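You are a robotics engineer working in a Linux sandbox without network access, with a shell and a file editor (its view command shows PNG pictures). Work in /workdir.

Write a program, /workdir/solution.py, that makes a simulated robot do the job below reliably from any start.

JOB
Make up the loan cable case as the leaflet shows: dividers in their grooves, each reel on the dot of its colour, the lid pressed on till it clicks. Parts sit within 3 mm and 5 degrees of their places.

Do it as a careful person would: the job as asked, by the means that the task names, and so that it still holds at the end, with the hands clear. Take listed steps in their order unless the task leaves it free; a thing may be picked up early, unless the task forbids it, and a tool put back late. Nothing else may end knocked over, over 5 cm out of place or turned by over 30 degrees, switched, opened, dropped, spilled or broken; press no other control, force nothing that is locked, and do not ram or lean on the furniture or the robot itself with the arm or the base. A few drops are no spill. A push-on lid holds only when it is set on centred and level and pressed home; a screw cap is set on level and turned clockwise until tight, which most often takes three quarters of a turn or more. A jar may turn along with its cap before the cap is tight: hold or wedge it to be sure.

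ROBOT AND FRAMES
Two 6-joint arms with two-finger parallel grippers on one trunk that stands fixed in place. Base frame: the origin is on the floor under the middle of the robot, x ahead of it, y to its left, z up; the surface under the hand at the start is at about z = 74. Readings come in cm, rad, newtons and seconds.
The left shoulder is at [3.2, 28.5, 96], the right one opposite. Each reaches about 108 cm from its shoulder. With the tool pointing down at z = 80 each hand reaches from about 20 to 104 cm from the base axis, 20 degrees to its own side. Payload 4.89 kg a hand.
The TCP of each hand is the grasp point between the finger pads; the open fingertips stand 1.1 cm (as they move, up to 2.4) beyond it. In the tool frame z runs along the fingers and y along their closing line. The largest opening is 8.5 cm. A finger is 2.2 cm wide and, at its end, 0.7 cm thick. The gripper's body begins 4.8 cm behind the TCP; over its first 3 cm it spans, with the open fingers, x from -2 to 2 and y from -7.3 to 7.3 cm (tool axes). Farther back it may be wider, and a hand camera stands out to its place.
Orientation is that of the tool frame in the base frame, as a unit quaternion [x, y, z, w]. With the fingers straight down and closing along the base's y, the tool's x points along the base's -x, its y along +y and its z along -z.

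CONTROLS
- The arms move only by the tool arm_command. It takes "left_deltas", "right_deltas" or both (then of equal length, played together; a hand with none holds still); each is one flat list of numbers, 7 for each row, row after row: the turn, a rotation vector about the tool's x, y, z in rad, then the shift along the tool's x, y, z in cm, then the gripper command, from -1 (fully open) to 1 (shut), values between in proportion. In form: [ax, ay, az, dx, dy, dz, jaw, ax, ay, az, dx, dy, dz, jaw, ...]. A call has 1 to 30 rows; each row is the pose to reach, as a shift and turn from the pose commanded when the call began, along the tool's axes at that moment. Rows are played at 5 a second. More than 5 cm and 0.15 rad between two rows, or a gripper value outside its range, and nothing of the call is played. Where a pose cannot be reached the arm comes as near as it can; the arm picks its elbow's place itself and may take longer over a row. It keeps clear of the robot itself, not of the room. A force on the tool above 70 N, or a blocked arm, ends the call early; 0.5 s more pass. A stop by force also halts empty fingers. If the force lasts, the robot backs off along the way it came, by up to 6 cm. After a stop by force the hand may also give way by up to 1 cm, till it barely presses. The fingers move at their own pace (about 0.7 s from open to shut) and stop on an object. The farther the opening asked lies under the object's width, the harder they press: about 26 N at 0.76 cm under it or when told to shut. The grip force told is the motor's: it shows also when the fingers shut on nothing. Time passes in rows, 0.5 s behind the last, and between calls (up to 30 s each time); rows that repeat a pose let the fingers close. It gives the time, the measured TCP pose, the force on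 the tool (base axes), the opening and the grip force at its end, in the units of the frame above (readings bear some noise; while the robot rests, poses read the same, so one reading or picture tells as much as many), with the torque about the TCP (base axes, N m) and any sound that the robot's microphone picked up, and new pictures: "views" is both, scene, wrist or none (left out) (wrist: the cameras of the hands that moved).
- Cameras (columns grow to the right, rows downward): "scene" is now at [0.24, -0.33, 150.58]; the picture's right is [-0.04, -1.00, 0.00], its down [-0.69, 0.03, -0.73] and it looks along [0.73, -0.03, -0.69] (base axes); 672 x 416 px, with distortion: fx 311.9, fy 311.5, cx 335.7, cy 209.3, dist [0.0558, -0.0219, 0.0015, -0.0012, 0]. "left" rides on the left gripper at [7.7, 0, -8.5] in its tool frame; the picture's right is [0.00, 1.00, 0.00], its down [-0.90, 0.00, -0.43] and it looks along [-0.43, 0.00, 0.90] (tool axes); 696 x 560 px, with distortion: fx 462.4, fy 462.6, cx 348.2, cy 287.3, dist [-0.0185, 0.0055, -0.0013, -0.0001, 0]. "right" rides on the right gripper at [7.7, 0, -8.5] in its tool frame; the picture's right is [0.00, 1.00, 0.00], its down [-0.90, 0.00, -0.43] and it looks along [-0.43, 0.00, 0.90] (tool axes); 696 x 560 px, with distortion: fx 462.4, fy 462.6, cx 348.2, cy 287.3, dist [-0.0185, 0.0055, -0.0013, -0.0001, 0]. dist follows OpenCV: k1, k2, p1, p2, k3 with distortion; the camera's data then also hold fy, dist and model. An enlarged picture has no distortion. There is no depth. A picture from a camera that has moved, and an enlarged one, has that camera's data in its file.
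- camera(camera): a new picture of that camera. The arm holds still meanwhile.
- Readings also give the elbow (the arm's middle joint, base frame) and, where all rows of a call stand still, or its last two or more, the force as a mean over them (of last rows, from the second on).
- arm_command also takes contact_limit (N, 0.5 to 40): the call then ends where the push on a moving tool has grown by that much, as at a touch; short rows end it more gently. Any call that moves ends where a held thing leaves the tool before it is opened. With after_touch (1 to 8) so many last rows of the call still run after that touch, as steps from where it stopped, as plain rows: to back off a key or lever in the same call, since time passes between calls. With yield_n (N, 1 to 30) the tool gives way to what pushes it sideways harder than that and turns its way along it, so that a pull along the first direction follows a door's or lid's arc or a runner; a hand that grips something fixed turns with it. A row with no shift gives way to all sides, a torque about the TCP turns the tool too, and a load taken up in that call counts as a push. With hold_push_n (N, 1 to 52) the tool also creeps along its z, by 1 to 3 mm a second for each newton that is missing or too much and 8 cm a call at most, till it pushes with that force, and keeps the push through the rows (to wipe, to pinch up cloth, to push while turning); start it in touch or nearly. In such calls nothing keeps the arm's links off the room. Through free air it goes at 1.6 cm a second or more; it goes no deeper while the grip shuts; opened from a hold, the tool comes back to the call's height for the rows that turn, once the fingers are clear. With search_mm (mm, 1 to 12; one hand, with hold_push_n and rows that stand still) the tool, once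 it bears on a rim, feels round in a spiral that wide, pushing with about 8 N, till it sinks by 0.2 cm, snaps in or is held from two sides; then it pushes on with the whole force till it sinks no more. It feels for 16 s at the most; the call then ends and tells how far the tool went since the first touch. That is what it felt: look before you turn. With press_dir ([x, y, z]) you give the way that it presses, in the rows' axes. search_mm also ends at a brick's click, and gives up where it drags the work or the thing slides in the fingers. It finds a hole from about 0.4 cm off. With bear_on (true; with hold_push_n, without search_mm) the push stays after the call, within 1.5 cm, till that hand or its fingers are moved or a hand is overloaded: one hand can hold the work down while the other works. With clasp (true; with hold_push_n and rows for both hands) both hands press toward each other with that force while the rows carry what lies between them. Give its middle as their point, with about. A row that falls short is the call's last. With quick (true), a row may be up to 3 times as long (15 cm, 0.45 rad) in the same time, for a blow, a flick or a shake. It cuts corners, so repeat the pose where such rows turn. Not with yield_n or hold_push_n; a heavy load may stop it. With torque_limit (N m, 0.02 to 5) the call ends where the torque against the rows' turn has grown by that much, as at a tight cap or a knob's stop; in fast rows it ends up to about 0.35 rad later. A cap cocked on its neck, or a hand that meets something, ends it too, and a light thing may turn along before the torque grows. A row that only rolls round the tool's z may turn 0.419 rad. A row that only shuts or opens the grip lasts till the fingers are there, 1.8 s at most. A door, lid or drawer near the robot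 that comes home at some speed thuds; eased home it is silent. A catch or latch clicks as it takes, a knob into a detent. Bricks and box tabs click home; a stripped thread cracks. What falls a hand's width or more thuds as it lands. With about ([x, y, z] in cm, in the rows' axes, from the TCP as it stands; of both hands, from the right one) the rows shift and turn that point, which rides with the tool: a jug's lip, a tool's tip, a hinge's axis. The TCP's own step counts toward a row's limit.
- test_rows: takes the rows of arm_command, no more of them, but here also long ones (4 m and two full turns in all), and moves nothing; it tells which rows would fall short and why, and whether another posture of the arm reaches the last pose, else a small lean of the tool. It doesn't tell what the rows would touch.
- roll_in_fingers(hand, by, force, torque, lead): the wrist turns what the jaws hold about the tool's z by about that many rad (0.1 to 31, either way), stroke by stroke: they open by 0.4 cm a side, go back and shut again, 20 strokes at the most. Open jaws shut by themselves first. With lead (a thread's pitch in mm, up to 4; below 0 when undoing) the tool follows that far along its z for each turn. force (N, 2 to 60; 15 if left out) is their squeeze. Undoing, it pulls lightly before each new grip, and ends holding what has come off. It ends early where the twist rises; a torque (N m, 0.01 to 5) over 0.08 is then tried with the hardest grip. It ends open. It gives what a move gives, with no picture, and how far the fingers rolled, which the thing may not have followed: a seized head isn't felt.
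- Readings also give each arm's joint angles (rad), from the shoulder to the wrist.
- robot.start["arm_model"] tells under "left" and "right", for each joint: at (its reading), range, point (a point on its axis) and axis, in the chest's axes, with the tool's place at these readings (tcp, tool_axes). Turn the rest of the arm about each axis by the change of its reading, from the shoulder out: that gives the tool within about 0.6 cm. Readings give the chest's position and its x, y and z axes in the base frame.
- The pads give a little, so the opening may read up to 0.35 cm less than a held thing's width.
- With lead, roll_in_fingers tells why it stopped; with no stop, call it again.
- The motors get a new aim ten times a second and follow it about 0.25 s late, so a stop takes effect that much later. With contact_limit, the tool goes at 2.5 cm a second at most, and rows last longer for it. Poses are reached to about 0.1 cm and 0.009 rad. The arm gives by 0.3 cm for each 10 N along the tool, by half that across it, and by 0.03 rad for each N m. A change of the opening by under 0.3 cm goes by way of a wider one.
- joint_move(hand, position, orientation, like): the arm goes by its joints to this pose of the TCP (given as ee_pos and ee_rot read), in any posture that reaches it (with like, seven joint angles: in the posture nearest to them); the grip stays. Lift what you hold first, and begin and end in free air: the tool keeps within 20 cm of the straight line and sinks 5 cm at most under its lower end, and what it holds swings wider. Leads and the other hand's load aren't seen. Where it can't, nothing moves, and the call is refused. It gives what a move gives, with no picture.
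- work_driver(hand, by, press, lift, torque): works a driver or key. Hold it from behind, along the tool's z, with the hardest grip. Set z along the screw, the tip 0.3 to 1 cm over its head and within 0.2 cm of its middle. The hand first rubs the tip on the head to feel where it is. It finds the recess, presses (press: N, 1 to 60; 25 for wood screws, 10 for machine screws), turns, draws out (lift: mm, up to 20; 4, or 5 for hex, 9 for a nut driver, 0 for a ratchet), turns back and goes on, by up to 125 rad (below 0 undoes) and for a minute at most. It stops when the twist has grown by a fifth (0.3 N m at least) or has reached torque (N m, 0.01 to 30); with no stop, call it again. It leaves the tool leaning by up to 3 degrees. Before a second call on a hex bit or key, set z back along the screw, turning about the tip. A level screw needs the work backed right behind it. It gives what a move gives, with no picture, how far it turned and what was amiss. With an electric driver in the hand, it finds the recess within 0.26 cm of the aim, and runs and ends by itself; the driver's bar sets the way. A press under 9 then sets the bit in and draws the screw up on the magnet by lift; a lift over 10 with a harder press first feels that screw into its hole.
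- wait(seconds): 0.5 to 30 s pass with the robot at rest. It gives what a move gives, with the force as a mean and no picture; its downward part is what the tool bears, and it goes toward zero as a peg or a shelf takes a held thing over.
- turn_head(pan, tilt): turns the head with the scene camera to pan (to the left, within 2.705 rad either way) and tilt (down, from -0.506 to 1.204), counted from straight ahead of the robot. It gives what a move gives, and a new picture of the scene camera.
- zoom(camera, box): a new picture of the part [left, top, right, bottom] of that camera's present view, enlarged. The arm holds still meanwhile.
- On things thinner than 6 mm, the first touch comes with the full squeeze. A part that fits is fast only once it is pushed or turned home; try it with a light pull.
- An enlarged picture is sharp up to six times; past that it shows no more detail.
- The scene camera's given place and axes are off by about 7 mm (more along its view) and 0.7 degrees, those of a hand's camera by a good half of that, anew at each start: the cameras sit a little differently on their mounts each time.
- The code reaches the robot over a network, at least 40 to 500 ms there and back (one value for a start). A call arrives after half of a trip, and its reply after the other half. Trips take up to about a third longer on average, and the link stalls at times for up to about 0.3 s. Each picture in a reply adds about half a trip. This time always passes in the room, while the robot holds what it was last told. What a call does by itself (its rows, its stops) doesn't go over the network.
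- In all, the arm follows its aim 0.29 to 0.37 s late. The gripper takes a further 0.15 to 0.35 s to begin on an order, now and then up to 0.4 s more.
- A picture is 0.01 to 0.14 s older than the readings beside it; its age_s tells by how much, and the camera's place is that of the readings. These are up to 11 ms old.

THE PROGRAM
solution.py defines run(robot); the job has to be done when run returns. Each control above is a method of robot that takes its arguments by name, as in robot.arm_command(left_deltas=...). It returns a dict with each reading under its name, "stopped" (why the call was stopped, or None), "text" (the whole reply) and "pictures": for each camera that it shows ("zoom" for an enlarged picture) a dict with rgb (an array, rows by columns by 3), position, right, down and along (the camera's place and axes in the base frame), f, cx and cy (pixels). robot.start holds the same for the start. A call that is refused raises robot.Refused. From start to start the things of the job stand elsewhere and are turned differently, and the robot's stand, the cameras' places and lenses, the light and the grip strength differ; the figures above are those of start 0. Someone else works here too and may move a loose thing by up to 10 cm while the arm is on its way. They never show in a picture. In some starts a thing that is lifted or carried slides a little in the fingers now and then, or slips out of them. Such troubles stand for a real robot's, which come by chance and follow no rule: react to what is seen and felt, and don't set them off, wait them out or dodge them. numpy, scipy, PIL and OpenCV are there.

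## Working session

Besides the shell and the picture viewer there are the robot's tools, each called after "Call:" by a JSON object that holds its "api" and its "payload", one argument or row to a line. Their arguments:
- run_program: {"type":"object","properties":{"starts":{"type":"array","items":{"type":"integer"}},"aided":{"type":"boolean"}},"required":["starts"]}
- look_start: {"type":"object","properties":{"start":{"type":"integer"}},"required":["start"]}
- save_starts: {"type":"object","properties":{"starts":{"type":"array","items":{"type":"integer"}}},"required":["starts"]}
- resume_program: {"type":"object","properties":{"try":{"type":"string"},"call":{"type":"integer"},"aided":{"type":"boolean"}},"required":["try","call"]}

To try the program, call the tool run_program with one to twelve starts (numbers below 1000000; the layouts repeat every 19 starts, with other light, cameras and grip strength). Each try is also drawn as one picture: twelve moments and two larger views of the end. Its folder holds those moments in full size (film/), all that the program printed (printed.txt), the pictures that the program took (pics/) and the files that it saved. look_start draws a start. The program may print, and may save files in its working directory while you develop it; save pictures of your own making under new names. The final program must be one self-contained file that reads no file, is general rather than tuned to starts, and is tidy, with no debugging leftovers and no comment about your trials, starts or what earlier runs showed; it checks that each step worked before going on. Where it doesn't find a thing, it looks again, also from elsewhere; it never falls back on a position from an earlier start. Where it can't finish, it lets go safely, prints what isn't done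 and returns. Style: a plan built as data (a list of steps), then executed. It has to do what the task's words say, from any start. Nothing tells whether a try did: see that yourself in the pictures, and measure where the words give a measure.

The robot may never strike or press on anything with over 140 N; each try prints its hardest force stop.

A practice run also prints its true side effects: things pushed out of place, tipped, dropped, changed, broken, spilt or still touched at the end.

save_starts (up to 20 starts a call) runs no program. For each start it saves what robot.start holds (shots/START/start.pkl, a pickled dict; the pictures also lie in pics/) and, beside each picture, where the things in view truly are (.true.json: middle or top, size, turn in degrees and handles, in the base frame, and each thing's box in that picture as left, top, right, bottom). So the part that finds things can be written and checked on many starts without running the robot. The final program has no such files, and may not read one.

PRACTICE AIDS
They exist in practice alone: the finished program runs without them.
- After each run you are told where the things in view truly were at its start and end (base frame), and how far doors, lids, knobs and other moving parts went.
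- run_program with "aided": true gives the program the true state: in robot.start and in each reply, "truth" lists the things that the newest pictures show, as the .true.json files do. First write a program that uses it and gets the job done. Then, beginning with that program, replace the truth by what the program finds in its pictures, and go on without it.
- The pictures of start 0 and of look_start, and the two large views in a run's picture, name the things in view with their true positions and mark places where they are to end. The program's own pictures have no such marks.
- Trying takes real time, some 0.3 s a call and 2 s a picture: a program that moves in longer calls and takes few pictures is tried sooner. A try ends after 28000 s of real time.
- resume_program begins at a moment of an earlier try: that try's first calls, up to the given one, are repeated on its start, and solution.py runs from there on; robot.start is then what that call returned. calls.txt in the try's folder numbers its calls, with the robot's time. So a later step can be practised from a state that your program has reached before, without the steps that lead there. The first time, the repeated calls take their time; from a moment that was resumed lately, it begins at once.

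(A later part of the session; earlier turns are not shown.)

```bash
mkdir -p /workdir/dev; cd /workdir; cat > dev/base.py <<'E'
import numpy as np, pickle, cv2
from scipy.spatial.transform import Rotation as Rot
np.set_printoptions(precision=3,suppress=True,linewidth=200)
def pose(r,h): return np.array(r[h+'_ee_pos']), Rot.from_quat(r[h+'_ee_rot'])
def down(yaw,pitch=0,roll=0):
    return Rot.from_euler('z',yaw,degrees=True)*Rot.from_quat([0,1,0,0])*Rot.from_euler('y',pitch,degrees=True)*Rot.from_euler('x',roll,degrees=True)
class H:
    def __init__(s,robot): s.robot=robot; s.r=robot.start; s.jaw={'left':-1,'right':-1}; s.log=[]
    def go(s,h,p,R,views='none',jaw=None,step=3.5,hold=0,**kw):
        if jaw is not None: s.jaw[h]=jaw
        p0,R0=pose(s.r,h)
        d=R0.inv().apply(np.array(p)-p0); rv=(R0.inv()*R).as_rotvec()
        n=int(max(1,np.ceil(max(np.linalg.norm(d)/step,np.linalg.norm(rv)/.12))))
        rows=[]
        for i in list(range(1,n+1))+[n]*hold: rows+=list(rv*i/n)+list(d*i/n)+[s.jaw[h]]
        s.r=s.robot.arm_command(**{h+'_deltas':[float(x) for x in rows]},views=views,**kw)
        p1,R1=pose(s.r,h)
        extra=[l for l in s.r['text'].split('\n') if not any(l.startswith(k) for k in ('time','left_','right_','chest','head','left joints','right joints'))]
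        print('t',s.r['time'],h,p1,'err',p1-p,(R1*R.inv()).as_rotvec(degrees=True),'F',s.r[h+'_ft_force'],s.r[h+'_ft_torque'],'w',s.r[h+'_gripper_width'],s.r[h+'_finger_force'],s.r['stopped'],extra)
        s.keep(s.r)
        return s.r
    def keep(s,r,tag=''):
        if r.get('pictures'): s.log.append(r)
    def zoom(s,c,box):
        r=s.robot.zoom(camera=c,box=box); r['cam']=c; s.log.append(r); return r
    def save(s): pickle.dump(s.log,open('log.pkl','wb'))
def camat(target,R,dist,u=0):
    """tcp position for the camera to look at target from dist"""
    return np.array(target)-R.apply(np.array([7.7,0,-8.5])+dist*np.array([-.4305,0,.9026]))
E
cat > dev/e2.py <<'E'
def run(robot):
    h=H(robot)
    C=np.array([84.4,-.9,74.3])
    h.go('left',[75,10,95],down(-12))
    for yaw,pitch,roll,d in [(-12,10,0,24),(-12,-10,0,24),(48,0,0,26),(78,0,0,28),(-60,0,0,26),(-102,0,0,28),(-12,0,20,26)]:
        R=down(yaw,pitch,roll); h.go('left',camat(C,R,d),R,'wrist',hold=2)
    # grooves close
    R=down(-12,0); h.go('left',[86,-.9,83],R,'wrist',hold=2)
    h.zoom('left',[230,240,470,430])
    # small moves
    p=np.array([86,-.9,83.])
    for d in ([0,0,0],[0,0,0],[.05,0,0],[.1,0,0],[.1,.05,0],[.1,.1,0],[0,0,0],[0,0,0]):
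        h.go('left',p+d,R,hold=1)
    for a in (.2,.4,.2,0): h.go('left',p,down(-12+a),hold=1)
    h.go('left',[80,15,92],down(0))
    S=np.array([73.9,22,76.5])
    for yaw,pitch,d in [(25,-15,24),(25,-35,22),(-65,0,24)]:
        R=down(yaw,pitch); h.go('left',camat(S,R,d),R,'wrist',hold=2)
        h.zoom('left',[174,140,522,420])
    L=np.array([93,23.7,75])
    for yaw,pitch,d in [(-11,0,22),(-11,-30,22)]:
        R=down(yaw,pitch); h.go('left',camat(L,R,d),R,'wrist',hold=2)
        h.zoom('left',[174,140,522,420])
    h.go('left',[70,30,95],down(0))
    Y=np.array([71,-36,75.5])
    for yaw,pitch,d in [(0,25,18),(0,0,18),(0,-40,20),(60,-40,20)]:
        R=down(yaw,pitch); h.go('right',camat(Y,R,d),R,'wrist',hold=2)
        h.zoom('right',[230,190,466,380])
    h.go('right',[60,-36,95],down(0))
    for j in (-.5,0,.3,.5,.7,.8,.9,1):
        h.go('right',[60,-36,95],down(0),'wrist',jaw=j,hold=5)
    h.save()
E
cat dev/base.py dev/e2.py > solution.py
```

```text
(no output)
```

Call:
{"api": "run_program", "payload": {
  "starts": [0],
  "aided": true
}}

```text
start 0: the program ran to its end; ended at 86 s after 51 calls; force stops 0; side effects: none; picture: runs/004_start0/film.png
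truly, at the start (base frame, cm): loan cable case middle [84.4, -0.9, 75.8], turned -102.0 degrees; yellow cable reel middle [71.0, -36.0, 75.4], turned -165.0 degrees; green cable reel middle [81.5, -21.0, 75.4], turned -50.0 degrees; white cable reel middle [70.7, -20.1, 75.4], turned 60.0 degrees; blue cable reel middle [91.9, -32.5, 75.4], turned 148.0 degrees; orange cable reel middle [95.9, -20.4, 75.4], turned -127.0 degrees; red cable reel middle [80.1, -35.8, 75.4], turned -27.0 degrees; long divider middle [78.0, 23.9, 76.5], turned -65.0 degrees; short divider middle [69.8, 20.2, 76.5], turned -65.0 degrees; short divider middle [73.9, 22.0, 76.5], turned -65.0 degrees; clear case lid middle [93.0, 23.7, 75.3], turned -101.0 degrees; divider stand middle [73.9, 22.0, 75.0], turned -65.0 degrees
truly, at the end (base frame, cm): loan cable case middle [84.4, -0.9, 75.8], turned -102.0 degrees; yellow cable reel middle [68.6, -40.6, 75.4], turned -160.0 degrees; green cable reel middle [81.5, -21.0, 75.4], turned -50.0 degrees; white cable reel middle [70.7, -20.1, 75.4], turned 60.0 degrees; blue cable reel middle [91.9, -32.5, 75.4], turned 148.0 degrees; orange cable reel middle [95.9, -20.4, 75.4], turned -127.0 degrees; red cable reel middle [80.1, -35.8, 75.4], turned -27.0 degrees; long divider middle [78.0, 23.9, 76.5], turned -65.0 degrees; short divider middle [69.8, 20.2, 76.5], turned -65.0 degrees; short divider middle [73.9, 22.0, 76.5], turned -65.0 degrees; clear case lid middle [93.0, 23.7, 75.3], turned -101.0 degrees; divider stand middle [73.9, 22.0, 75.0], turned -65.0 degrees
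8 84.97] err [-0.021  0.146  0.183] [-0.226  0.382  0.031] F [0.2, -0.4, 0.9] [0.02, 0.03, -0.02] w 8.53 0.1 None []
t 49.1 left [72.86 24.26 89.54] err [ 0.072 -0.125 -0.122] [-0.158 -0.035  0.066] F [-0.2, 0.6, -0.4] [0.03, 0.01, 0.02] w 8.53 0.0 None []
t 52.0 left [91.18 24.11 86.31] err [-0.082  0.072 -0.047] [ 0.114 -0.011 -0.25 ] F [-0.1, 0.4, -0.7] [0.01, 0.01, -0.01] w 8.53 0.1 None []
t 54.3 left [85.98 25.09 84.1 ] err [0.06  0.014 0.15 ] [-0.084 -0.159  0.167] F [-0.5, 0.5, 0.2] [-0.01, 0.01, 0.03] w 8.53 0.1 None []
t 56.4 left [70.04 29.88 95.04] err [ 0.04 -0.12  0.04] [ 0.229 -0.115 -0.115] F [0.3, -0.3, -0.6] [-0.01, -0.01, 0.04] w 8.53 0.1 None []
t 58.9 right [ 74.18 -35.96  82.67] err [-0.05   0.04   0.128] [-0.224 -0.042  0.05 ] F [0.4, 0.6, -0.3] [0.02, 0.0, 0.01] w 8.52 0.1 None []
t 61.0 right [ 70.98 -36.08  83.12] err [ 0.029 -0.08  -0.127] [0.115 0.    0.115] F [0.2, -0.5, 0.4] [-0.02, 0.05, 0.01] w 8.52 0.2 None []
t 63.5 right [ 64.17 -35.96  82.26] err [0.007 0.04  0.028] [-0.176 -0.133 -0.186] F [-0.2, 0.7, 0.3] [0.0, 0.0, -0.04] w 8.52 0.0 None []
t 66.6 right [ 67.55 -41.87  82.31] err [-0.031  0.051  0.078] [ 0.253  0.056 -0.038] F [-0.2, 0.2, -0.6] [-0.03, 0.0, 0.02] w 8.52 0.0 None []
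t 69.7 right [ 60.07 -35.99  94.79] err [ 0.07  0.01 -0.21] [ 0.     0.115 -0.115] F [0.0, 0.3, 0.7] [-0.02, -0.02, 0.0] w 8.52 0.0 None []
t 71.6 right [ 60.08 -36.03  94.99] err [ 0.08 -0.03 -0.01] [-0.115  0.115 -0.115] F [0.4, 0.7, 0.4] [-0.04, -0.01, -0.01] w 6.43 0.1 None []
t 73.6 right [ 59.96 -36.03  95.05] err [-0.04 -0.03  0.05] [-0.115  0.115 -0.115] F [-0.4, -0.3, -0.2] [0.04, 0.01, -0.01] w 4.25 0.0 None []
t 75.6 right [ 60.02 -36.03  95.02] err [ 0.02 -0.03  0.02] [ 0.344 -0.229  0.344] F [-0.3, 0.1, 1.0] [-0.04, 0.01, 0.01] w 3.05 0.2 None []
t 77.6 right [ 60.02 -36.03  95.02] err [ 0.02 -0.03  0.02] [-0.229 -0.229 -0.229] F [0.3, 0.9, 0.4] [0.03, 0.01, -0.02] w 2.11 0.1 None []
t 79.5 right [ 59.93 -35.94  94.91] err [-0.07  0.06 -0.09] [0.344 0.344 0.229] F [-0.6, 0.0, -0.3] [0.0, 0.01, 0.04] w 1.31 0.0 None []
t 81.6 right [ 59.98 -35.99  94.99] err [-0.02  0.01 -0.01] [-0.229  0.    -0.115] F [0.0, -0.6, -1.2] [0.0, 0.0, 0.02] w 0.8 0.0 None []
t 83.6 right [ 59.98 -35.99  94.99] err [-0.02  0.01 -0.01] [-0.229  0.    -0.115] F [0.0, 0.9, 0.0] [0.02, 0.0, 0.03] w 0.44 0.1 None []
t 85.5 right [ 59.98 -36.    94.99] err [-0.02  0.   -0.01] [ 0.344 -0.115  0.344] F [0.3, 0.0, -0.9] [0.01, -0.01, 0.0] w 0.02 20.6 None []
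```

```bash
cd /workdir; head -26 runs/004_start0/printed.txt | cut -c1-110; ls runs/004_start0 runs/004_start0/pics | grep -v json | tr '\n' ' '
cat > dev/mont.py <<'E'
import sys,cv2,numpy as np
out,cols,scale=sys.argv[1],int(sys.argv[2]),float(sys.argv[3])
ims=[cv2.imread(f) for f in sys.argv[4:]]
h=max(i.shape[0] for i in ims);w=max(i.shape[1] for i in ims)
o=[]
for i,f in zip(ims,sys.argv[4:]):
    i=cv2.copyMakeBorder(i,0,h-i.shape[0],0,w-i.shape[1],0); i=cv2.resize(i,None,fx=scale,fy=scale,interpolation=cv2.INTER_AREA)
    cv2.putText(i,f.split('/')[-1][:-4],(3,12),0,.4,(0,255,255),1); o.append(i)
while len(o)%cols: o.append(o[0]*0)
cv2.imwrite(out,np.vstack([np.hstack(o[i:i+cols]) for i in range(0,len(o),cols)]))
E
```

```text
t 2.3 left [74.9  10.   94.89] err [-0.1   0.   -0.11] [-0.102  0.126  0.066] F [0.4, 0.2, 0.7] [0.01, -0.01, 
t 4.3 left [82.78  0.68 88.67] err [-1.32   1.516  0.951] [-0.188 -1.678  0.016] F [-0.5, 0.1, -0.1] [0.01, -0
t 6.2 left [79.6   0.15 86.95] err [-0.029  0.036  0.145] [-0.321  0.114 -0.011] F [0.5, 0.4, 0.1] [0.0, -0.03
t 9.2 left [82.01 -3.45 89.17] err [-0.053  0.046 -0.098] [ 0.349 -0.221 -0.098] F [-0.4, -0.1, -0.3] [0.01, -
t 11.5 left [83.33 -5.08 91.08] err [-0.165  0.079  0.007] [-0.195 -0.305 -0.018] F [-0.6, -0.3, 0.0] [-0.02, 
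t 16.9 left [82.79  2.06 89.28] err [ 0.136 -0.065  0.012] [ 0.13   0.454 -0.001] F [0.4, 0.7, 0.3] [0.02, 0.0
t 19.5 left [85.42  3.37 91.13] err [0.115 0.011 0.057] [-0.072  0.089  0.232] F [-0.6, -0.1, 0.7] [0.02, -0.0
t 23.5 left [81.98  4.77 88.41] err [-0.068 -0.064  0.045] [-0.17  -0.134 -0.098] F [0.2, 0.4, -1.0] [-0.01, 0
t 25.2 left [86.09 -0.8  82.95] err [ 0.09  0.1  -0.05] [ 0.342 -0.036 -0.048] F [-0.7, -0.7, 0.1] [0.01, 0.03
t 26.5 left [85.99 -0.94 82.98] err [-0.01 -0.04 -0.02] [-0.24  -0.09  -0.048] F [0.1, -0.6, 0.0] [-0.02, 0.01
t 27.8 left [86.   -0.93 82.98] err [ 0.   -0.03 -0.02] [-0.24  -0.09  -0.048] F [-0.2, -0.5, 0.0] [0.01, 0.02
t 28.9 left [85.99 -0.94 82.99] err [-0.06 -0.04 -0.01] [ 0.228 -0.024 -0.048] F [-0.1, -0.1, -0.3] [0.01, -0.
t 30.0 left [86.09 -0.84 83.01] err [-0.01  0.06  0.01] [ 0.228 -0.024 -0.048] F [-0.6, -0.4, -0.2] [0.02, -0.
t 31.1 left [86.09 -0.83 83.  ] err [-0.01  0.02  0.  ] [-0.18   0.48  -0.048] F [0.7, 0.0, 0.5] [-0.02, 0.01,
t 32.3 left [86.08 -0.83 83.  ] err [-0.02 -0.03  0.  ] [-0.24  -0.09   0.066] F [-0.3, -0.9, -0.2] [0.0, 0.01
t 33.4 left [85.98 -0.93 83.01] err [-0.02 -0.03  0.01] [ 0.342 -0.036  0.066] F [0.3, 0.7, -0.1] [-0.01, -0.0
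t 34.5 left [85.98 -0.91 82.99] err [-0.02 -0.01 -0.01] [-0.24  -0.09  -0.048] F [0.0, 0.4, -0.5] [0.0, -0.01,
t 35.6 left [85.99 -0.85 83.  ] err [-0.01  0.05  0.  ] [ 0.228 -0.024  0.094] F [-0.5, 0.3, -0.2] [-0.01, 0.0
t 36.8 left [86.   -0.85 83.01] err [0.   0.05 0.01] [ 0.228 -0.023  0.008] F [0.2, 0.4, 0.1] [-0.04, 0.0, 0.0
t 37.9 left [86.01 -0.92 83.  ] err [ 0.01 -0.02  0.  ] [-0.354 -0.079  0.208] F [0.3, -0.2, -0.2] [0.04, 0.03
t 39.0 left [85.98 -0.94 82.93] err [-0.02 -0.04 -0.07] [ 0.228 -0.024 -0.06 ] F [-0.8, 0.2, 0.4] [-0.01, -0.0
t 41.0 left [80.09 15.04 92.08] err [0.09 0.04 0.08] [-0.115  0.115  0.   ] F [-0.3, 0.1, -0.3] [-0.04, 0.01, 
t 43.1 left [68.5  19.38 88.43] err [-0.008 -0.106 -0.103] [ 0.13  -0.153 -0.061] F [0.0, -0.3, 0.5] [0.03, 0.
t 45.0 left [66.66 18.78 84.97] err [-0.021  0.146  0.183] [-0.226  0.382  0.031] F [0.2, -0.4, 0.9] [0.02, 0.
t 49.1 left [72.86 24.26 89.54] err [ 0.072 -0.125 -0.122] [-0.158 -0.035  0.066] F [-0.2, 0.6, -0.4] [0.03, 0
t 52.0 left [91.18 24.11 86.31] err [-0.082  0.072 -0.047] [ 0.114 -0.011 -0.25 ] F [-0.1, 0.4, -0.7] [0.01, 0
runs/004_start0: calls.txt film film.png log.pkl pics printed.txt solution.py  runs/004_start0/pics: 000_left.png 000_right.png 000_scene.png 002_left.png 003_left.png 005_left.png 006_left.png 008_left.png 010_left.png 011_left.png 013_left.png 014_zoom.png 031_left.png 032_zoom.png 033_left.png 034_zoom.png 035_left.png 037_zoom.png 038_left.png 039_zoom.png 040_left.png 042_zoom.png 044_right.png 045_zoom.png 046_right.png 048_zoom.png 049_right.png 050_zoom.png 051_right.png 053_zoom.png 055_right.png 057_right.png 058_right.png 059_right.png 061_right.png 062_right.png 063_right.png 065_right.png 
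```

```bash
cd /workdir/runs/004_start0/pics; sed -n 2p ../printed.txt | cut -c100-; python3 /workdir/dev/mont.py /workdir/pics/a.png 2 1 013_left.png 014_zoom.png 033_left.png 034_zoom.png;  python3 /workdir/dev/mont.py /workdir/pics/b.png 2 1 037_zoom.png 040_left.png 042_zoom.png 039_zoom.png; python3 /workdir/dev/mont.py /workdir/pics/c.png 2 1 045_zoom.png 048_zoom.png 050_zoom.png 053_zoom.png
```

```text
] [0.01, -0.01, 0.03] w 8.53 0.0 None ['left hand out of reach, approached as far as the arm can: row 5 (row 5: joint 3 at its end (1 is at the shoulder); short by 2.3 cm and 0.035 rad)']
```

View /workdir/pics/a.png

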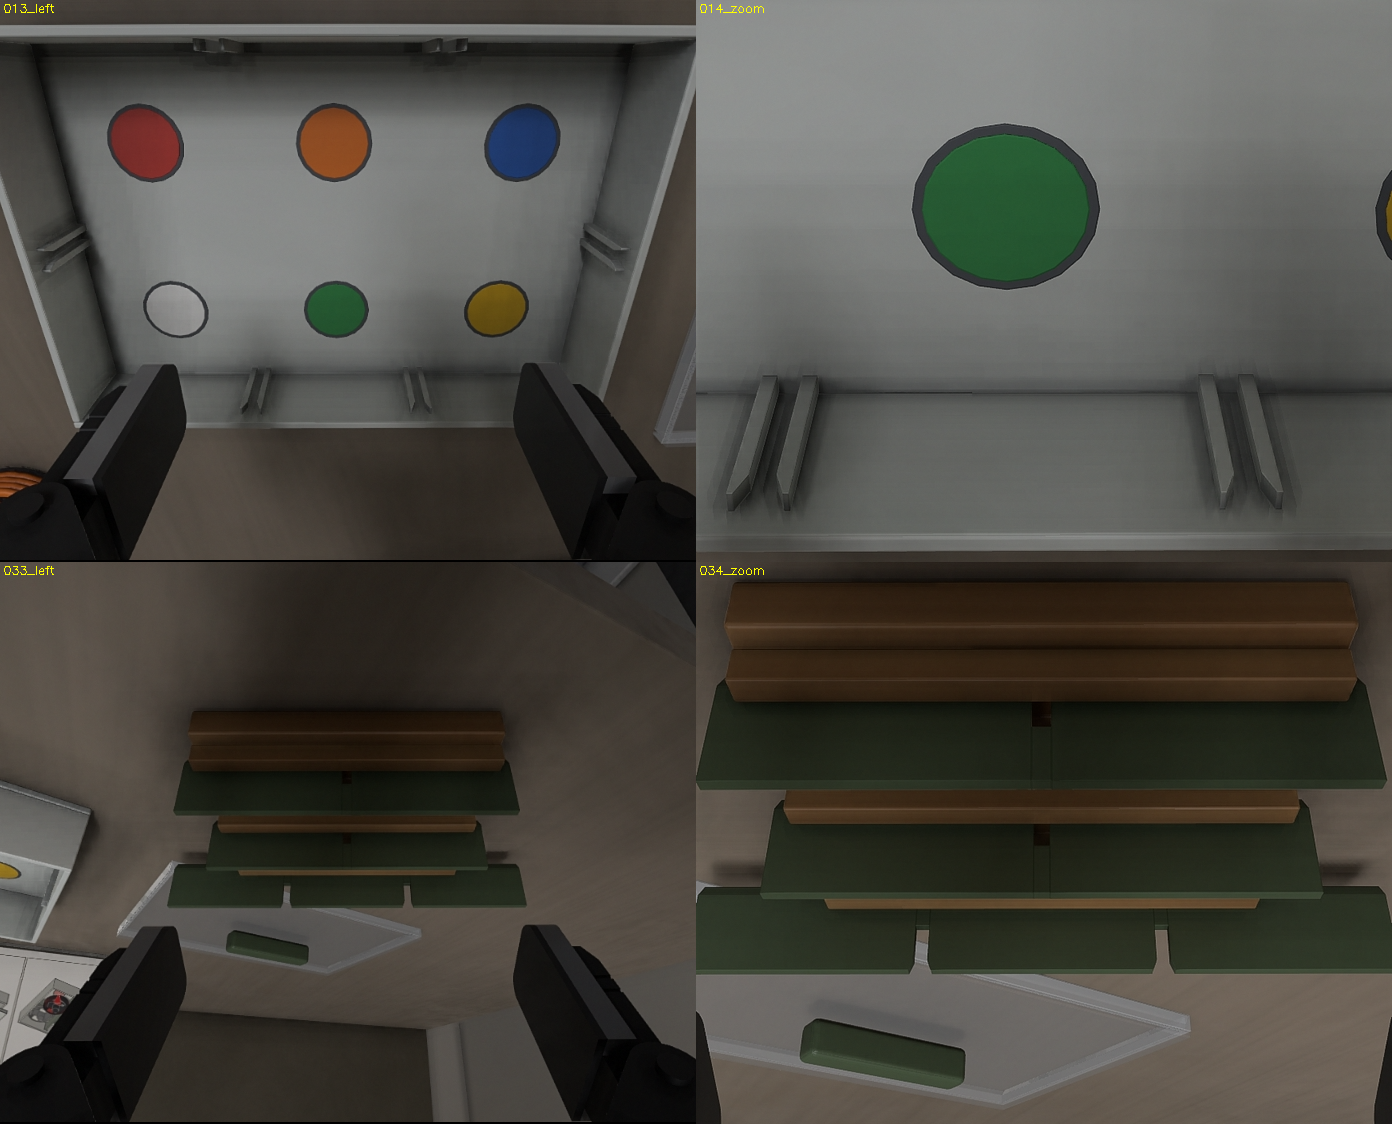

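View /workdir/pics/b.png

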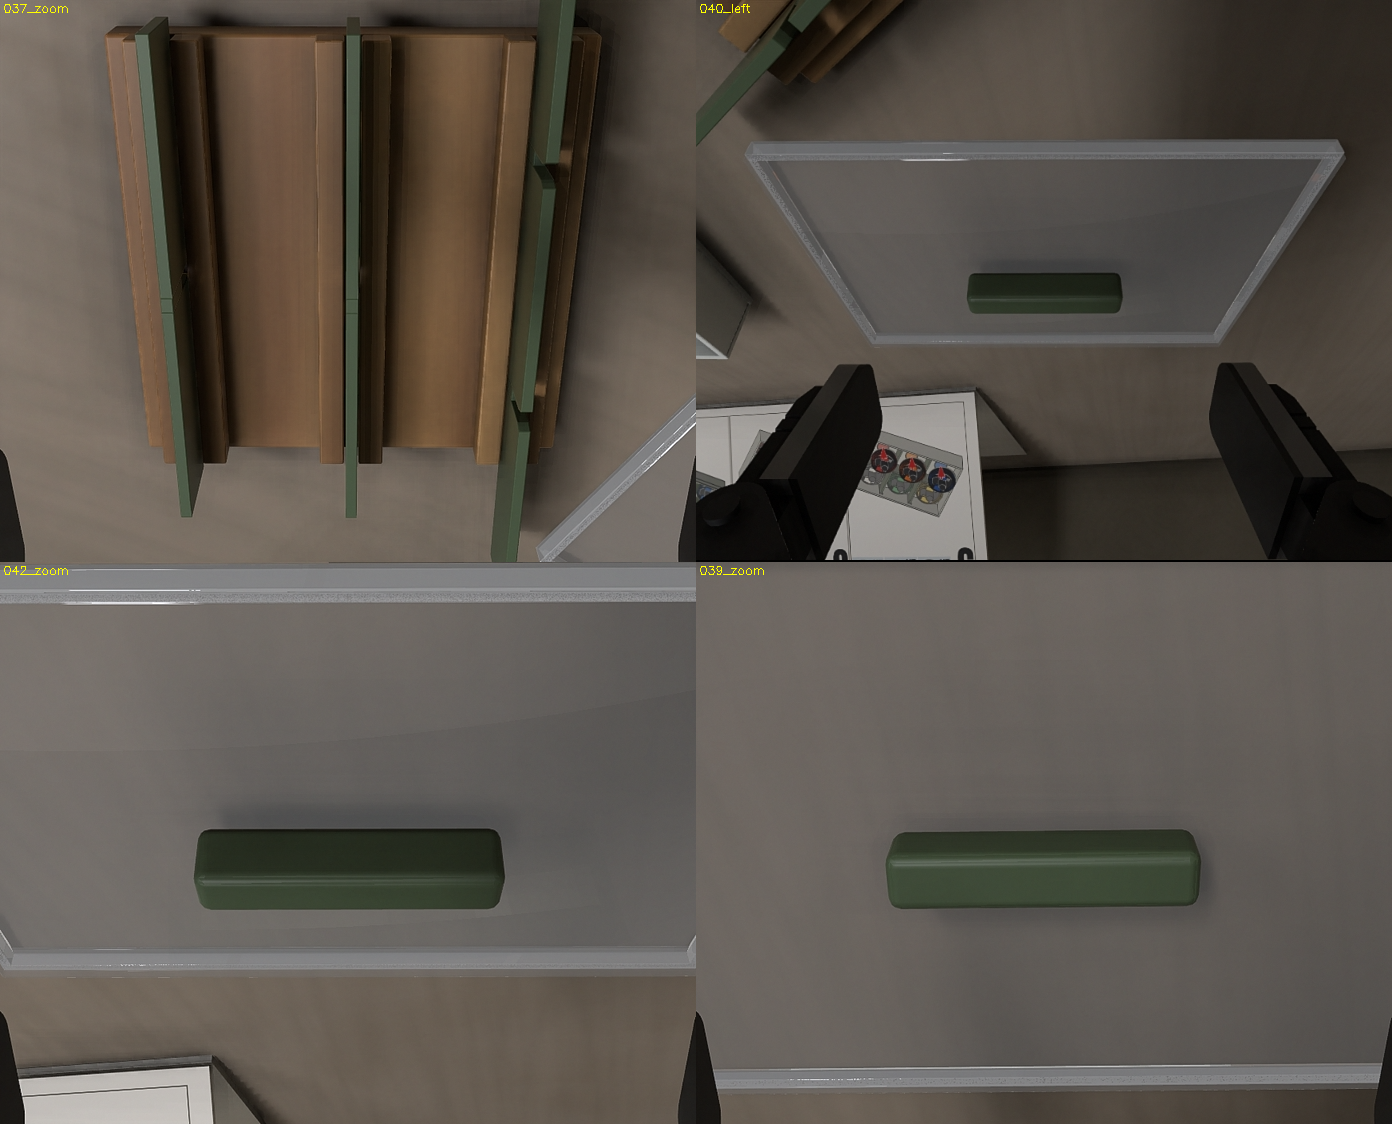

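View /workdir/pics/c.png

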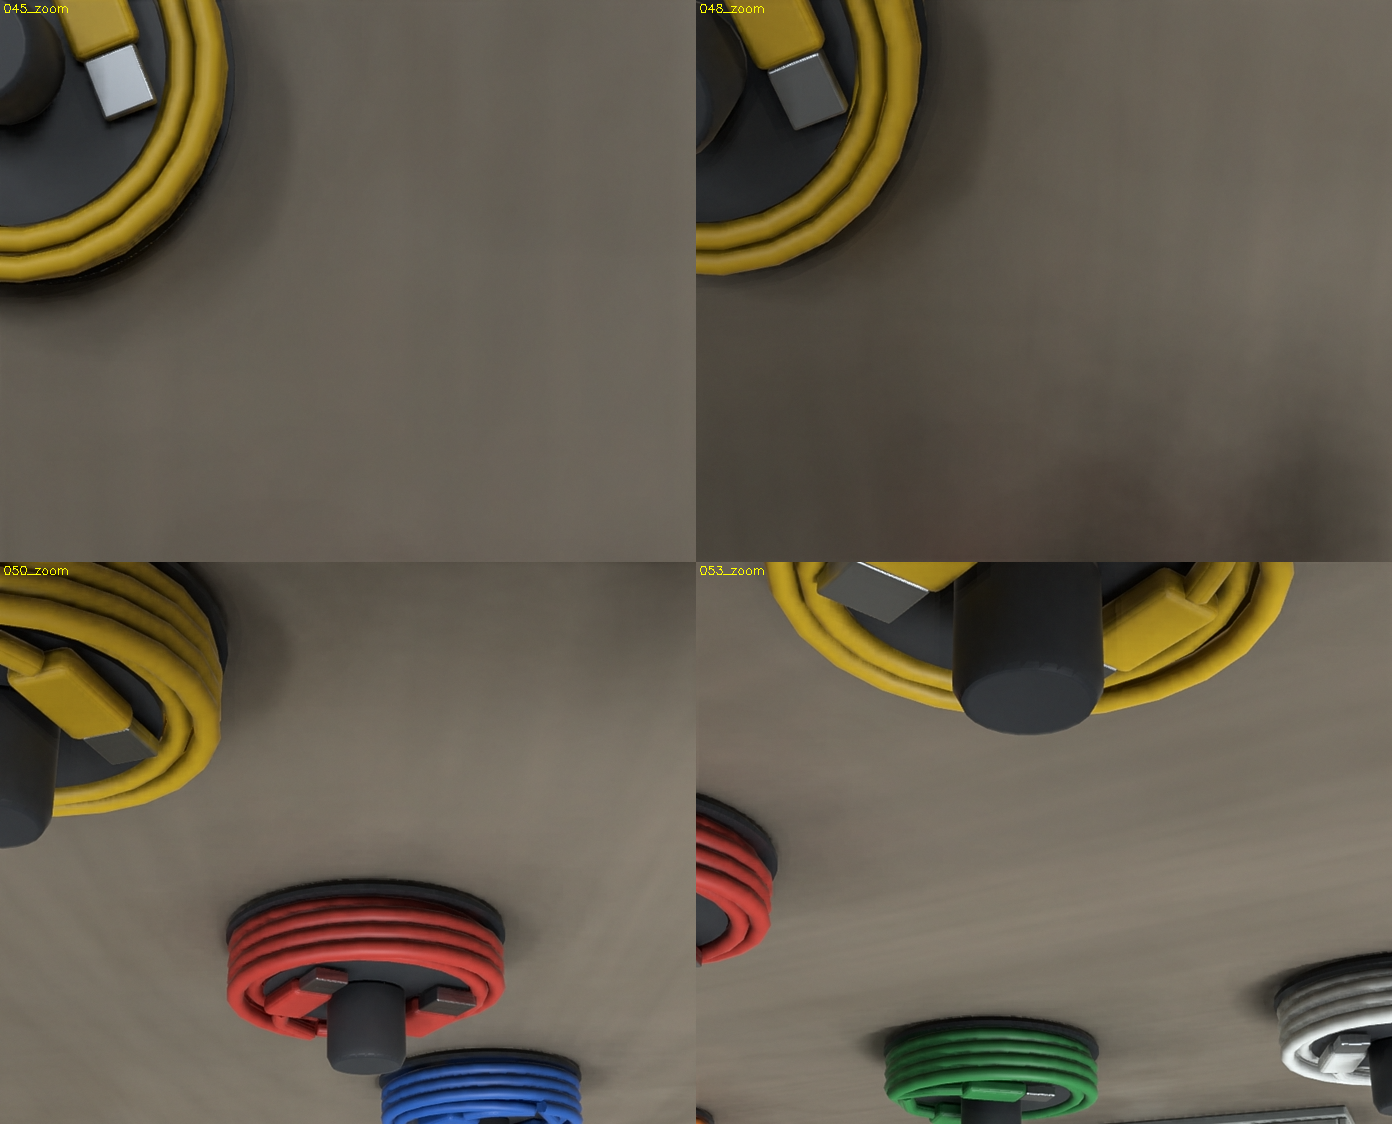

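```bash
cd /workdir; cat > dev/vis0.py <<'E'
import numpy as np, cv2, pickle
from scipy.spatial.transform import Rotation as Rot
from scipy.optimize import least_squares
from scipy.ndimage import map_coordinates, gaussian_filter1d
np.set_printoptions(precision=3,suppress=True,linewidth=200)
class View:
    def __init__(s,pic,mount=np.zeros(6)):
        s.rgb=pic['rgb']; s.pic=pic
        s.R0=Rot.from_matrix(np.array([pic['right'],pic['down'],pic['along']]).T).as_matrix(); s.p0=np.array(pic['position'],float)
        s.f=np.array([pic['f'],pic.get('fy',pic['f'])]); s.c=np.array([pic['cx'],pic['cy']]); s.d=np.array(pic.get('dist',np.zeros(5)),float)
        s.set(mount)
    def set(s,m):
        s.R=s.R0@Rot.from_rotvec(m[3:6]).as_matrix(); s.p=s.p0+s.R0@m[:3]; return s
    def dist(s,x):
        k1,k2,p1,p2,k3=s.d; a,b=x[...,0],x[...,1]; r=a*a+b*b; g=1+r*(k1+r*(k2+r*k3))
        return np.stack([a*g+2*p1*a*b+p2*(r+2*a*a),b*g+p1*(r+2*b*b)+2*p2*a*b],-1)
    def project(s,P):
        q=(np.asarray(P)-s.p)@s.R
        return s.dist(q[...,:2]/np.maximum(q[...,2:],1e-3))*s.f+s.c
    def ray(s,uv):
        t=(np.asarray(uv,float)-s.c)/s.f; x=t.copy()
        for _ in range(8): x=x+t-s.dist(x)
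        return np.concatenate([x,np.ones(x.shape[:-1]+(1,))],-1)@s.R.T
    def plane(s,uv,z):
        r=s.ray(uv); return s.p+r*((z-s.p[2])/r[...,2:])
    def ortho(s,c,yaw,w,h,res):
        u,v=np.meshgrid(np.arange(-w/2,w/2+1e-6,res),np.arange(h/2,-h/2-1e-6,-res))
        P=Rot.from_euler('z',yaw,degrees=True).apply(np.stack([u,v,0*u],-1).reshape(-1,3))+c
        uv=s.project(P).reshape(u.shape+(2,)).astype(np.float32)
        return cv2.remap(s.rgb,uv[...,0],uv[...,1],cv2.INTER_CUBIC)
def save(n,im): cv2.imwrite('/workdir/pics/'+n+'.png',np.ascontiguousarray(im[...,::-1]) if im.ndim==3 else im)
E
cat > dev/m1.py <<'E'
from vis0 import *
log=pickle.load(open('/workdir/runs/004_start0/log.pkl','rb'))
pics=[list(r['pictures'].values())[0] for r in log]
V=[View(p) for p in pics[:9]]
def dots(g,x):
    loc=np.array([[i*g[0],j*g[1],0] for j in(1,-1) for i in (-1,0,1)])
    return Rot.from_euler('z',x[3],degrees=True).apply(loc)+x[:3]
x=np.array([84.4,-.9,74.25,-102]); g=np.array([6.6,3.3,1.2]); m=np.zeros(6)
th=np.linspace(0,2*np.pi,48,endpoint=False); U=np.stack([np.cos(th),np.sin(th),0*th],-1)
for it,rng in enumerate((14,8,4,3,3)):
    obs=[]
    for vi,v in enumerate(V):
        v.set(m); gray=v.rgb.astype(float).mean(2)
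        for k,D in enumerate(dots(g,x)):
            uv=v.project(D+U*g[2]); n=v.project(D+U*(g[2]+.01))-uv; t=v.project(D+np.roll(U,1,0)*g[2])-v.project(D+np.roll(U,-1,0)*g[2])
            nn=np.stack([t[:,1],-t[:,0]],-1); nn/=np.linalg.norm(nn,axis=1)[:,None]; nn*=np.sign((nn*n).sum(1))[:,None]
            if uv.min()<15 or uv[:,0].max()>680 or uv[:,1].max()>545: continue
            s=np.arange(-rng*(3 if vi==8 else 1),rng*(3 if vi==8 else 1)+.01,.25); q=uv[:,None]+nn[:,None]*s[None,:,None]
            pr=gaussian_filter1d(map_coordinates(gray,[q[...,1],q[...,0]],order=1),2,axis=1,order=1)
            b=pr[:,1:-1].argmax(1)+1; r=np.arange(len(b)); a0,a1,a2=pr[r,b-1],pr[r,b],pr[r,b+1]
            off=s[b]+.25*np.clip(.5*(a0-a2)/(a0-2*a1+a2-1e-9),-1,1); ok=a1>1.2
            if ok.mean()>.9: obs.append((vi,k,U[ok],(uv+nn*off[:,None])[ok],nn[ok]))
    def res(p):
        out=[]
        for v in V: v.set(p[:6])
        D=dots(p[10:13],p[6:10])
        for vi,k,u,q,n in obs: out.append(((V[vi].project(D[k]+u*p[12])-q)*n).sum(1)*462/V[vi].f[0])
        return np.concatenate(out)
    r=least_squares(res,np.r_[m,x,g],loss='soft_l1',f_scale=.5); m,x,g=r.x[:6],r.x[6:10],r.x[10:]
    print(len(obs),np.median(abs(r.fun)),r.fun.std(),m[:3],np.degrees(m[3:]),x,g)
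for v in V: v.set(m)
D=dots(g,x)
for vi,k,u,q,n in obs:
    e=((V[vi].project(D[k]+u*g[2])-q)*n).sum(1); A=np.c_[n,np.ones(len(n))]; print(vi,k,np.linalg.lstsq(A,e,rcond=None)[0],end=' | ' if k<5 else '\n')
pickle.dump((m,x,g),open('m1.pkl','wb'))
E
cd dev; python3 m1.py
```

```text
49 0.23781295181648182 0.4011035996184812 [0.143 0.192 0.132] [-0.076 -0.345  0.507] [  84.42    -0.805   74.482 -102.716] [6.664 3.331 1.332]
49 0.1976113333427614 0.33835407368226106 [0.144 0.18  0.177] [-0.107 -0.352  0.457] [  84.42    -0.805   74.487 -102.67 ] [6.653 3.326 1.34 ]
49 0.19881595280600806 0.3383976124254492 [0.145 0.18  0.177] [-0.107 -0.352  0.457] [  84.42    -0.806   74.487 -102.67 ] [6.652 3.326 1.34 ]
49 0.19880128181791995 0.3384095102145518 [0.145 0.18  0.177] [-0.107 -0.352  0.457] [  84.42    -0.806   74.487 -102.67 ] [6.652 3.326 1.34 ]
49 0.19880448890384095 0.3384095471648778 [0.145 0.18  0.177] [-0.107 -0.352  0.457] [  84.42    -0.806   74.487 -102.67 ] [6.652 3.326 1.34 ]
0 0 [0.239 0.414 0.078] | 0 1 [-0.028  0.371  0.068] | 0 2 [-0.235  0.248  0.036] | 0 3 [0.173 0.148 0.057] | 0 4 [-0.025  0.085  0.081] | 0 5 [-0.243  0.04   0.051]
1 0 [ 0.322 -0.225 -0.018] | 1 1 [ 0.315 -0.156  0.031] | 1 2 [ 0.309 -0.132 -0.037] | 1 3 [ 0.257 -0.308 -0.024] | 1 4 [ 0.306 -0.286  0.019] | 1 5 [ 0.341 -0.231  0.016]
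2 0 [-0.013 -0.436 -0.043] | 2 1 [ 0.061 -0.288  0.03 ] | 2 2 [ 0.017 -0.205  0.007] | 2 3 [-0.179 -0.465 -0.068] | 2 4 [-0.105 -0.267 -0.011] | 2 5 [-0.089 -0.18  -0.022]
3 0 [ 0.317 -0.134 -0.08 ] | 3 1 [ 0.307  0.089 -0.01 ] | 3 2 [ 0.26   0.269 -0.006] | 3 3 [ 0.174 -0.186 -0.027] | 3 4 [ 0.12   0.065 -0.034] | 3 5 [ 0.112  0.229 -0.055]
4 0 [-0.19  -0.036  0.059] | 4 1 [-0.204  0.003  0.095] | 4 2 [-0.172  0.011 -0.028] | 4 3 [-0.262 -0.196  0.008] | 4 4 [-0.217 -0.116  0.026] | 4 5 [-0.225 -0.081  0.001]
5 0 [-0.005 -0.2    0.028] | 5 1 [ 0.046 -0.078  0.013] | 5 2 [ 0.094 -0.062 -0.041] | 5 3 [ 0.004 -0.263 -0.07 ] | 5 4 [ 0.005 -0.19  -0.044] | 5 5 [ 0.077 -0.095 -0.026]
6 0 [-0.198  0.771  0.035] | 6 1 [-0.255  0.715  0.007] | 6 2 [-0.263  0.612 -0.087] | 6 3 [-0.196  0.672  0.022] | 6 4 [-0.304  0.649  0.035] | 6 5 [-0.357  0.593  0.014]
7 0 [ 0.11   0.032 -0.031] | 7 1 [0.114 0.003 0.015] | 7 2 [ 0.124  0.105 -0.025] | 7 3 [-0.103  0.026 -0.058] | 7 4 [ 0.144  0.039 -0.004] | 7 5 [ 0.2    0.092 -0.082]
8 1 [-4.198 -2.015 -0.188] | 
```

```bash
cd /workdir/dev; cat >> m1.py <<'E'
print()
obs=[o for o in obs if o[0]<8]
f0=V[0].f.copy(); c0=V[0].c.copy(); d0=V[0].d.copy()
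for free in ([],[0],[0,1,2],[0,1,2,3,4]):
    def res2(p):
        e=np.zeros(5); e[free]=p[13:]
        for v in V[:8]: v.f=f0*(1+e[0])*[1,1+e[4]]; v.c=c0+e[1:3]; v.d=d0+[e[3],0,0,0,0]
        return res(p)
    r=least_squares(res2,np.r_[m,x,g,np.zeros(len(free))],x_scale='jac')
    print(r.fun.std(),r.x[:3],np.degrees(r.x[3:6]),r.x[6:13],np.round(r.x[13:]*100,2),'/100')
print(pics[8]['f'],pics[8]['cx'],pics[8]['cy'],pics[8]['position'],pics[7]['position'],pics[8]['along'],pics[7]['along'])
E
python3 m1.py | tail -5
```

```text
0.2988528108931697 [0.154 0.18  0.179] [-0.103 -0.373  0.483] [  84.419   -0.805   74.482 -102.704    6.653    3.325    1.34 ] [] /100
0.29827714257381066 [0.154 0.19  0.193] [-0.081 -0.373  0.487] [  84.419   -0.805   74.481 -102.709    6.665    3.331    1.342] [-0.23] /100
0.2981557944937825 [0.155 0.191 0.203] [-0.03  -0.361  0.482] [  84.42    -0.805   74.482 -102.703    6.667    3.332    1.342] [ -0.31  10.47 -39.78] /100
0.29731989714592433 [0.156 0.199 0.167] [-0.014 -0.377  0.484] [  84.42    -0.805   74.482 -102.706    6.671    3.334    1.343] [ -0.25  -0.97 -38.99   0.43  -0.04] /100
1336.2 342.6 142.1 [78.63  0.81 91.49] [78.63  0.78 91.47] [ 0.42  -0.084 -0.903] [ 0.42  -0.084 -0.903]
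```

```bash
cd /workdir/dev; cat > m2.py <<'E'
from vis0 import *
import sys
log=pickle.load(open('/workdir/runs/004_start0/log.pkl','rb'))
pics=[list(r['pictures'].values())[0] for r in log]
m,x,g=pickle.load(open('m1.pkl','rb'))
V=[View(p,m) for p in pics]
Rc=Rot.from_euler('z',x[3],degrees=True)
def tri(lst):
    A=[];b=[]
    for vi,uv in lst:
        r=V[vi].ray(uv); r/=np.linalg.norm(r); M=np.eye(3)-np.outer(r,r); A.append(M); b.append(M@V[vi].p)
    return np.linalg.lstsq(np.vstack(A),np.concatenate(b),rcond=None)[0]
# profiles across the rim at z
def prof(vi,z,axis,side,at):
    s=np.arange(-.6,.6,.01); half=(10.1,6.8)[axis]
    P=np.zeros((len(s),21,3)); P[...,axis]=side*(half+s)[:,None]; P[...,1-axis]=at+np.linspace(-.7,.7,21)
    P=Rc.apply(P.reshape(-1,3))+[x[0],x[1],z]; uv=V[vi].project(P)
    if uv.min()<0 or uv[:,0].max()>695 or uv[:,1].max()>559: return None
    pr=map_coordinates(V[vi].rgb.astype(float).mean(2),[uv[:,1],uv[:,0]],order=3).reshape(len(s),21).mean(1)
    d=gaussian_filter1d(pr,1.5,order=1)
    from scipy.signal import find_peaks
    pk=find_peaks(abs(d),height=.6)[0]
    return [(round(half+s[i],2),round(d[i],1)) for i in pk]
if __name__=='__main__':
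  for axis,side,at in [(0,1,3),(0,-1,3),(1,1,0),(1,-1,0)]:
    print(axis,side)
    for vi in range(8):
        p=prof(vi,77.6,axis,side,at)
        if p: print('   ',vi,Rc.inv().apply(V[vi].p-[x[0],x[1],77.6]),' '.join(f'{a}:{b}' for a,b in p))
E
python3 m2.py
```

```text
0 1
    0 [-1.179 -8.025 20.454] 9.82:5.7 9.96:-0.8 10.09:-9.7 10.17:0.8
    1 [  0.012 -13.615  16.359] 9.87:2.5 10.13:-3.8
    2 [ 9.521 -5.513 19.97 ] 9.52:-1.2 9.6:-1.3 9.77:9.0 10.09:-13.9 10.17:0.8
    3 [11.808 -0.135 21.907] 9.63:-1.5 9.84:10.6 10.1:-7.8 10.26:-1.3 10.33:-2.6
    4 [-8.035 -7.03  20.145] 9.85:5.0 10.12:-7.5 10.23:0.6
    5 [-11.769   0.134  21.937] 9.87:4.5 10.01:1.7 10.13:-7.8 10.25:0.7
    6 [ -7.861 -11.037  18.643] 9.82:5.6 10.09:-8.2 10.22:0.8
    7 [-0.424 -5.76  13.788] 9.86:6.8 10.06:0.8 10.13:-12.8 10.2:0.7
0 -1
    0 [-1.179 -8.025 20.454] 9.63:-6.1
    1 [  0.012 -13.615  16.359] 9.82:0.7 10.11:-1.0
    2 [ 9.521 -5.513 19.97 ] 9.89:3.5 10.17:-6.1 10.3:0.6
    3 [11.808 -0.135 21.907] 9.88:4.2 10.15:-5.9
    4 [-8.035 -7.03  20.145] 9.62:2.1 9.83:3.0 9.9:-0.6 10.1:-12.7 10.18:0.7 10.65:0.8
    5 [-11.769   0.134  21.937] 9.61:-0.7 9.71:-1.1 9.79:8.4 9.85:-1.7 10.06:-7.5 10.21:-1.3 10.3:-3.6 10.59:0.6
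    7 [-0.424 -5.76  13.788] 9.85:3.3 10.12:-9.0 10.19:0.6
1 1
    0 [-1.179 -8.025 20.454] 6.48:2.2 6.58:-2.4 6.67:0.7 6.79:-5.6
    1 [  0.012 -13.615  16.359] 6.54:3.2 6.67:-0.9 6.76:0.8 6.87:-5.8 6.98:1.0
    2 [ 9.521 -5.513 19.97 ] 6.54:2.7 6.64:-1.1 6.73:0.7 6.83:-9.6 6.94:0.9
    3 [11.808 -0.135 21.907] 6.82:-7.0 6.93:0.7
    4 [-8.035 -7.03  20.145] 6.54:4.0 6.64:-2.2 6.82:-8.2 6.93:0.6
    5 [-11.769   0.134  21.937] 6.52:3.1 6.61:-1.5 6.69:0.9 6.79:-13.1 6.9:1.1
    6 [ -7.861 -11.037  18.643] 6.46:3.7 6.58:-1.8 6.76:-7.8 6.88:0.7
    7 [-0.424 -5.76  13.788] 6.56:3.6 6.63:-2.2 6.75:1.1 6.82:-9.9
1 -1
    0 [-1.179 -8.025 20.454] 6.42:-1.0 6.51:15.6 6.7:1.8 6.77:-7.3 6.87:1.9 6.95:-4.9
    1 [  0.012 -13.615  16.359] 6.42:-1.1 6.49:9.5 6.57:-0.6 6.67:2.9 6.75:-8.7 7.21:-0.6 7.28:3.4
    2 [ 9.521 -5.513 19.97 ] 6.38:5.4 6.48:-1.0 6.55:9.5 6.73:1.9 6.81:-14.2 6.89:1.1
    3 [11.808 -0.135 21.907] 6.47:-1.1 6.56:9.4 6.66:-0.7 6.72:1.8 6.81:-12.3 6.9:1.2
    4 [-8.035 -7.03  20.145] 6.35:0.6 6.41:-1.6 6.5:11.6 6.69:1.5 6.77:-6.4 6.84:-8.1 6.92:0.8
    5 [-11.769   0.134  21.937] 6.47:-1.5 6.56:10.0 6.66:-0.9 6.71:1.5 6.8:-12.5 6.89:1.2
    6 [ -7.861 -11.037  18.643] 6.33:-0.6 6.46:-1.8 6.55:13.6 6.74:2.5 6.82:-8.2 7.13:2.8 7.21:-10.1 7.33:9.1
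```

```bash
cd /workdir/dev; ls; cat > m3.py <<'E'
from m2 import *
for i,r in enumerate(log): print(i,list(r['pictures']),r.get('right_gripper_width'),end='; ')
print()
Y=[v for v in V]
# ortho views of groove at rib-top height and reels
im=[V[i].ortho(np.r_[x[:2],z],x[3],23,15,.033) for i,z in ((0,77.6),(5,77.6),(2,77.0),(4,77.0))]
save('a',np.vstack([np.hstack(im[:2]),np.hstack(im[2:])]))
E
python3 m3.py; cd ../runs/004_start0/pics;  python3 /workdir/dev/mont.py /workdir/pics/b.png 3 .6 055_right.png 057_right.png 059_right.png 061_right.png 063_right.png 065_right.png
```

```text
base.py
e2.py
m1.pkl
m1.py
m2.py
mont.py
vis0.py
0 ['left'] 8.52; 1 ['left'] 8.52; 2 ['left'] 8.52; 3 ['left'] 8.52; 4 ['left'] 8.52; 5 ['left'] 8.52; 6 ['left'] 8.52; 7 ['left'] 8.52; 8 ['zoom'] None; 9 ['left'] 8.52; 10 ['zoom'] None; 11 ['left'] 8.52; 12 ['zoom'] None; 13 ['left'] 8.52; 14 ['zoom'] None; 15 ['left'] 8.52; 16 ['zoom'] None; 17 ['left'] 8.52; 18 ['zoom'] None; 19 ['right'] 8.52; 20 ['zoom'] None; 21 ['right'] 8.52; 22 ['zoom'] None; 23 ['right'] 8.52; 24 ['zoom'] None; 25 ['right'] 8.52; 26 ['zoom'] None; 27 ['right'] 6.43; 28 ['right'] 4.25; 29 ['right'] 3.05; 30 ['right'] 2.11; 31 ['right'] 1.31; 32 ['right'] 0.8; 33 ['right'] 0.44; 34 ['right'] 0.02; 
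```

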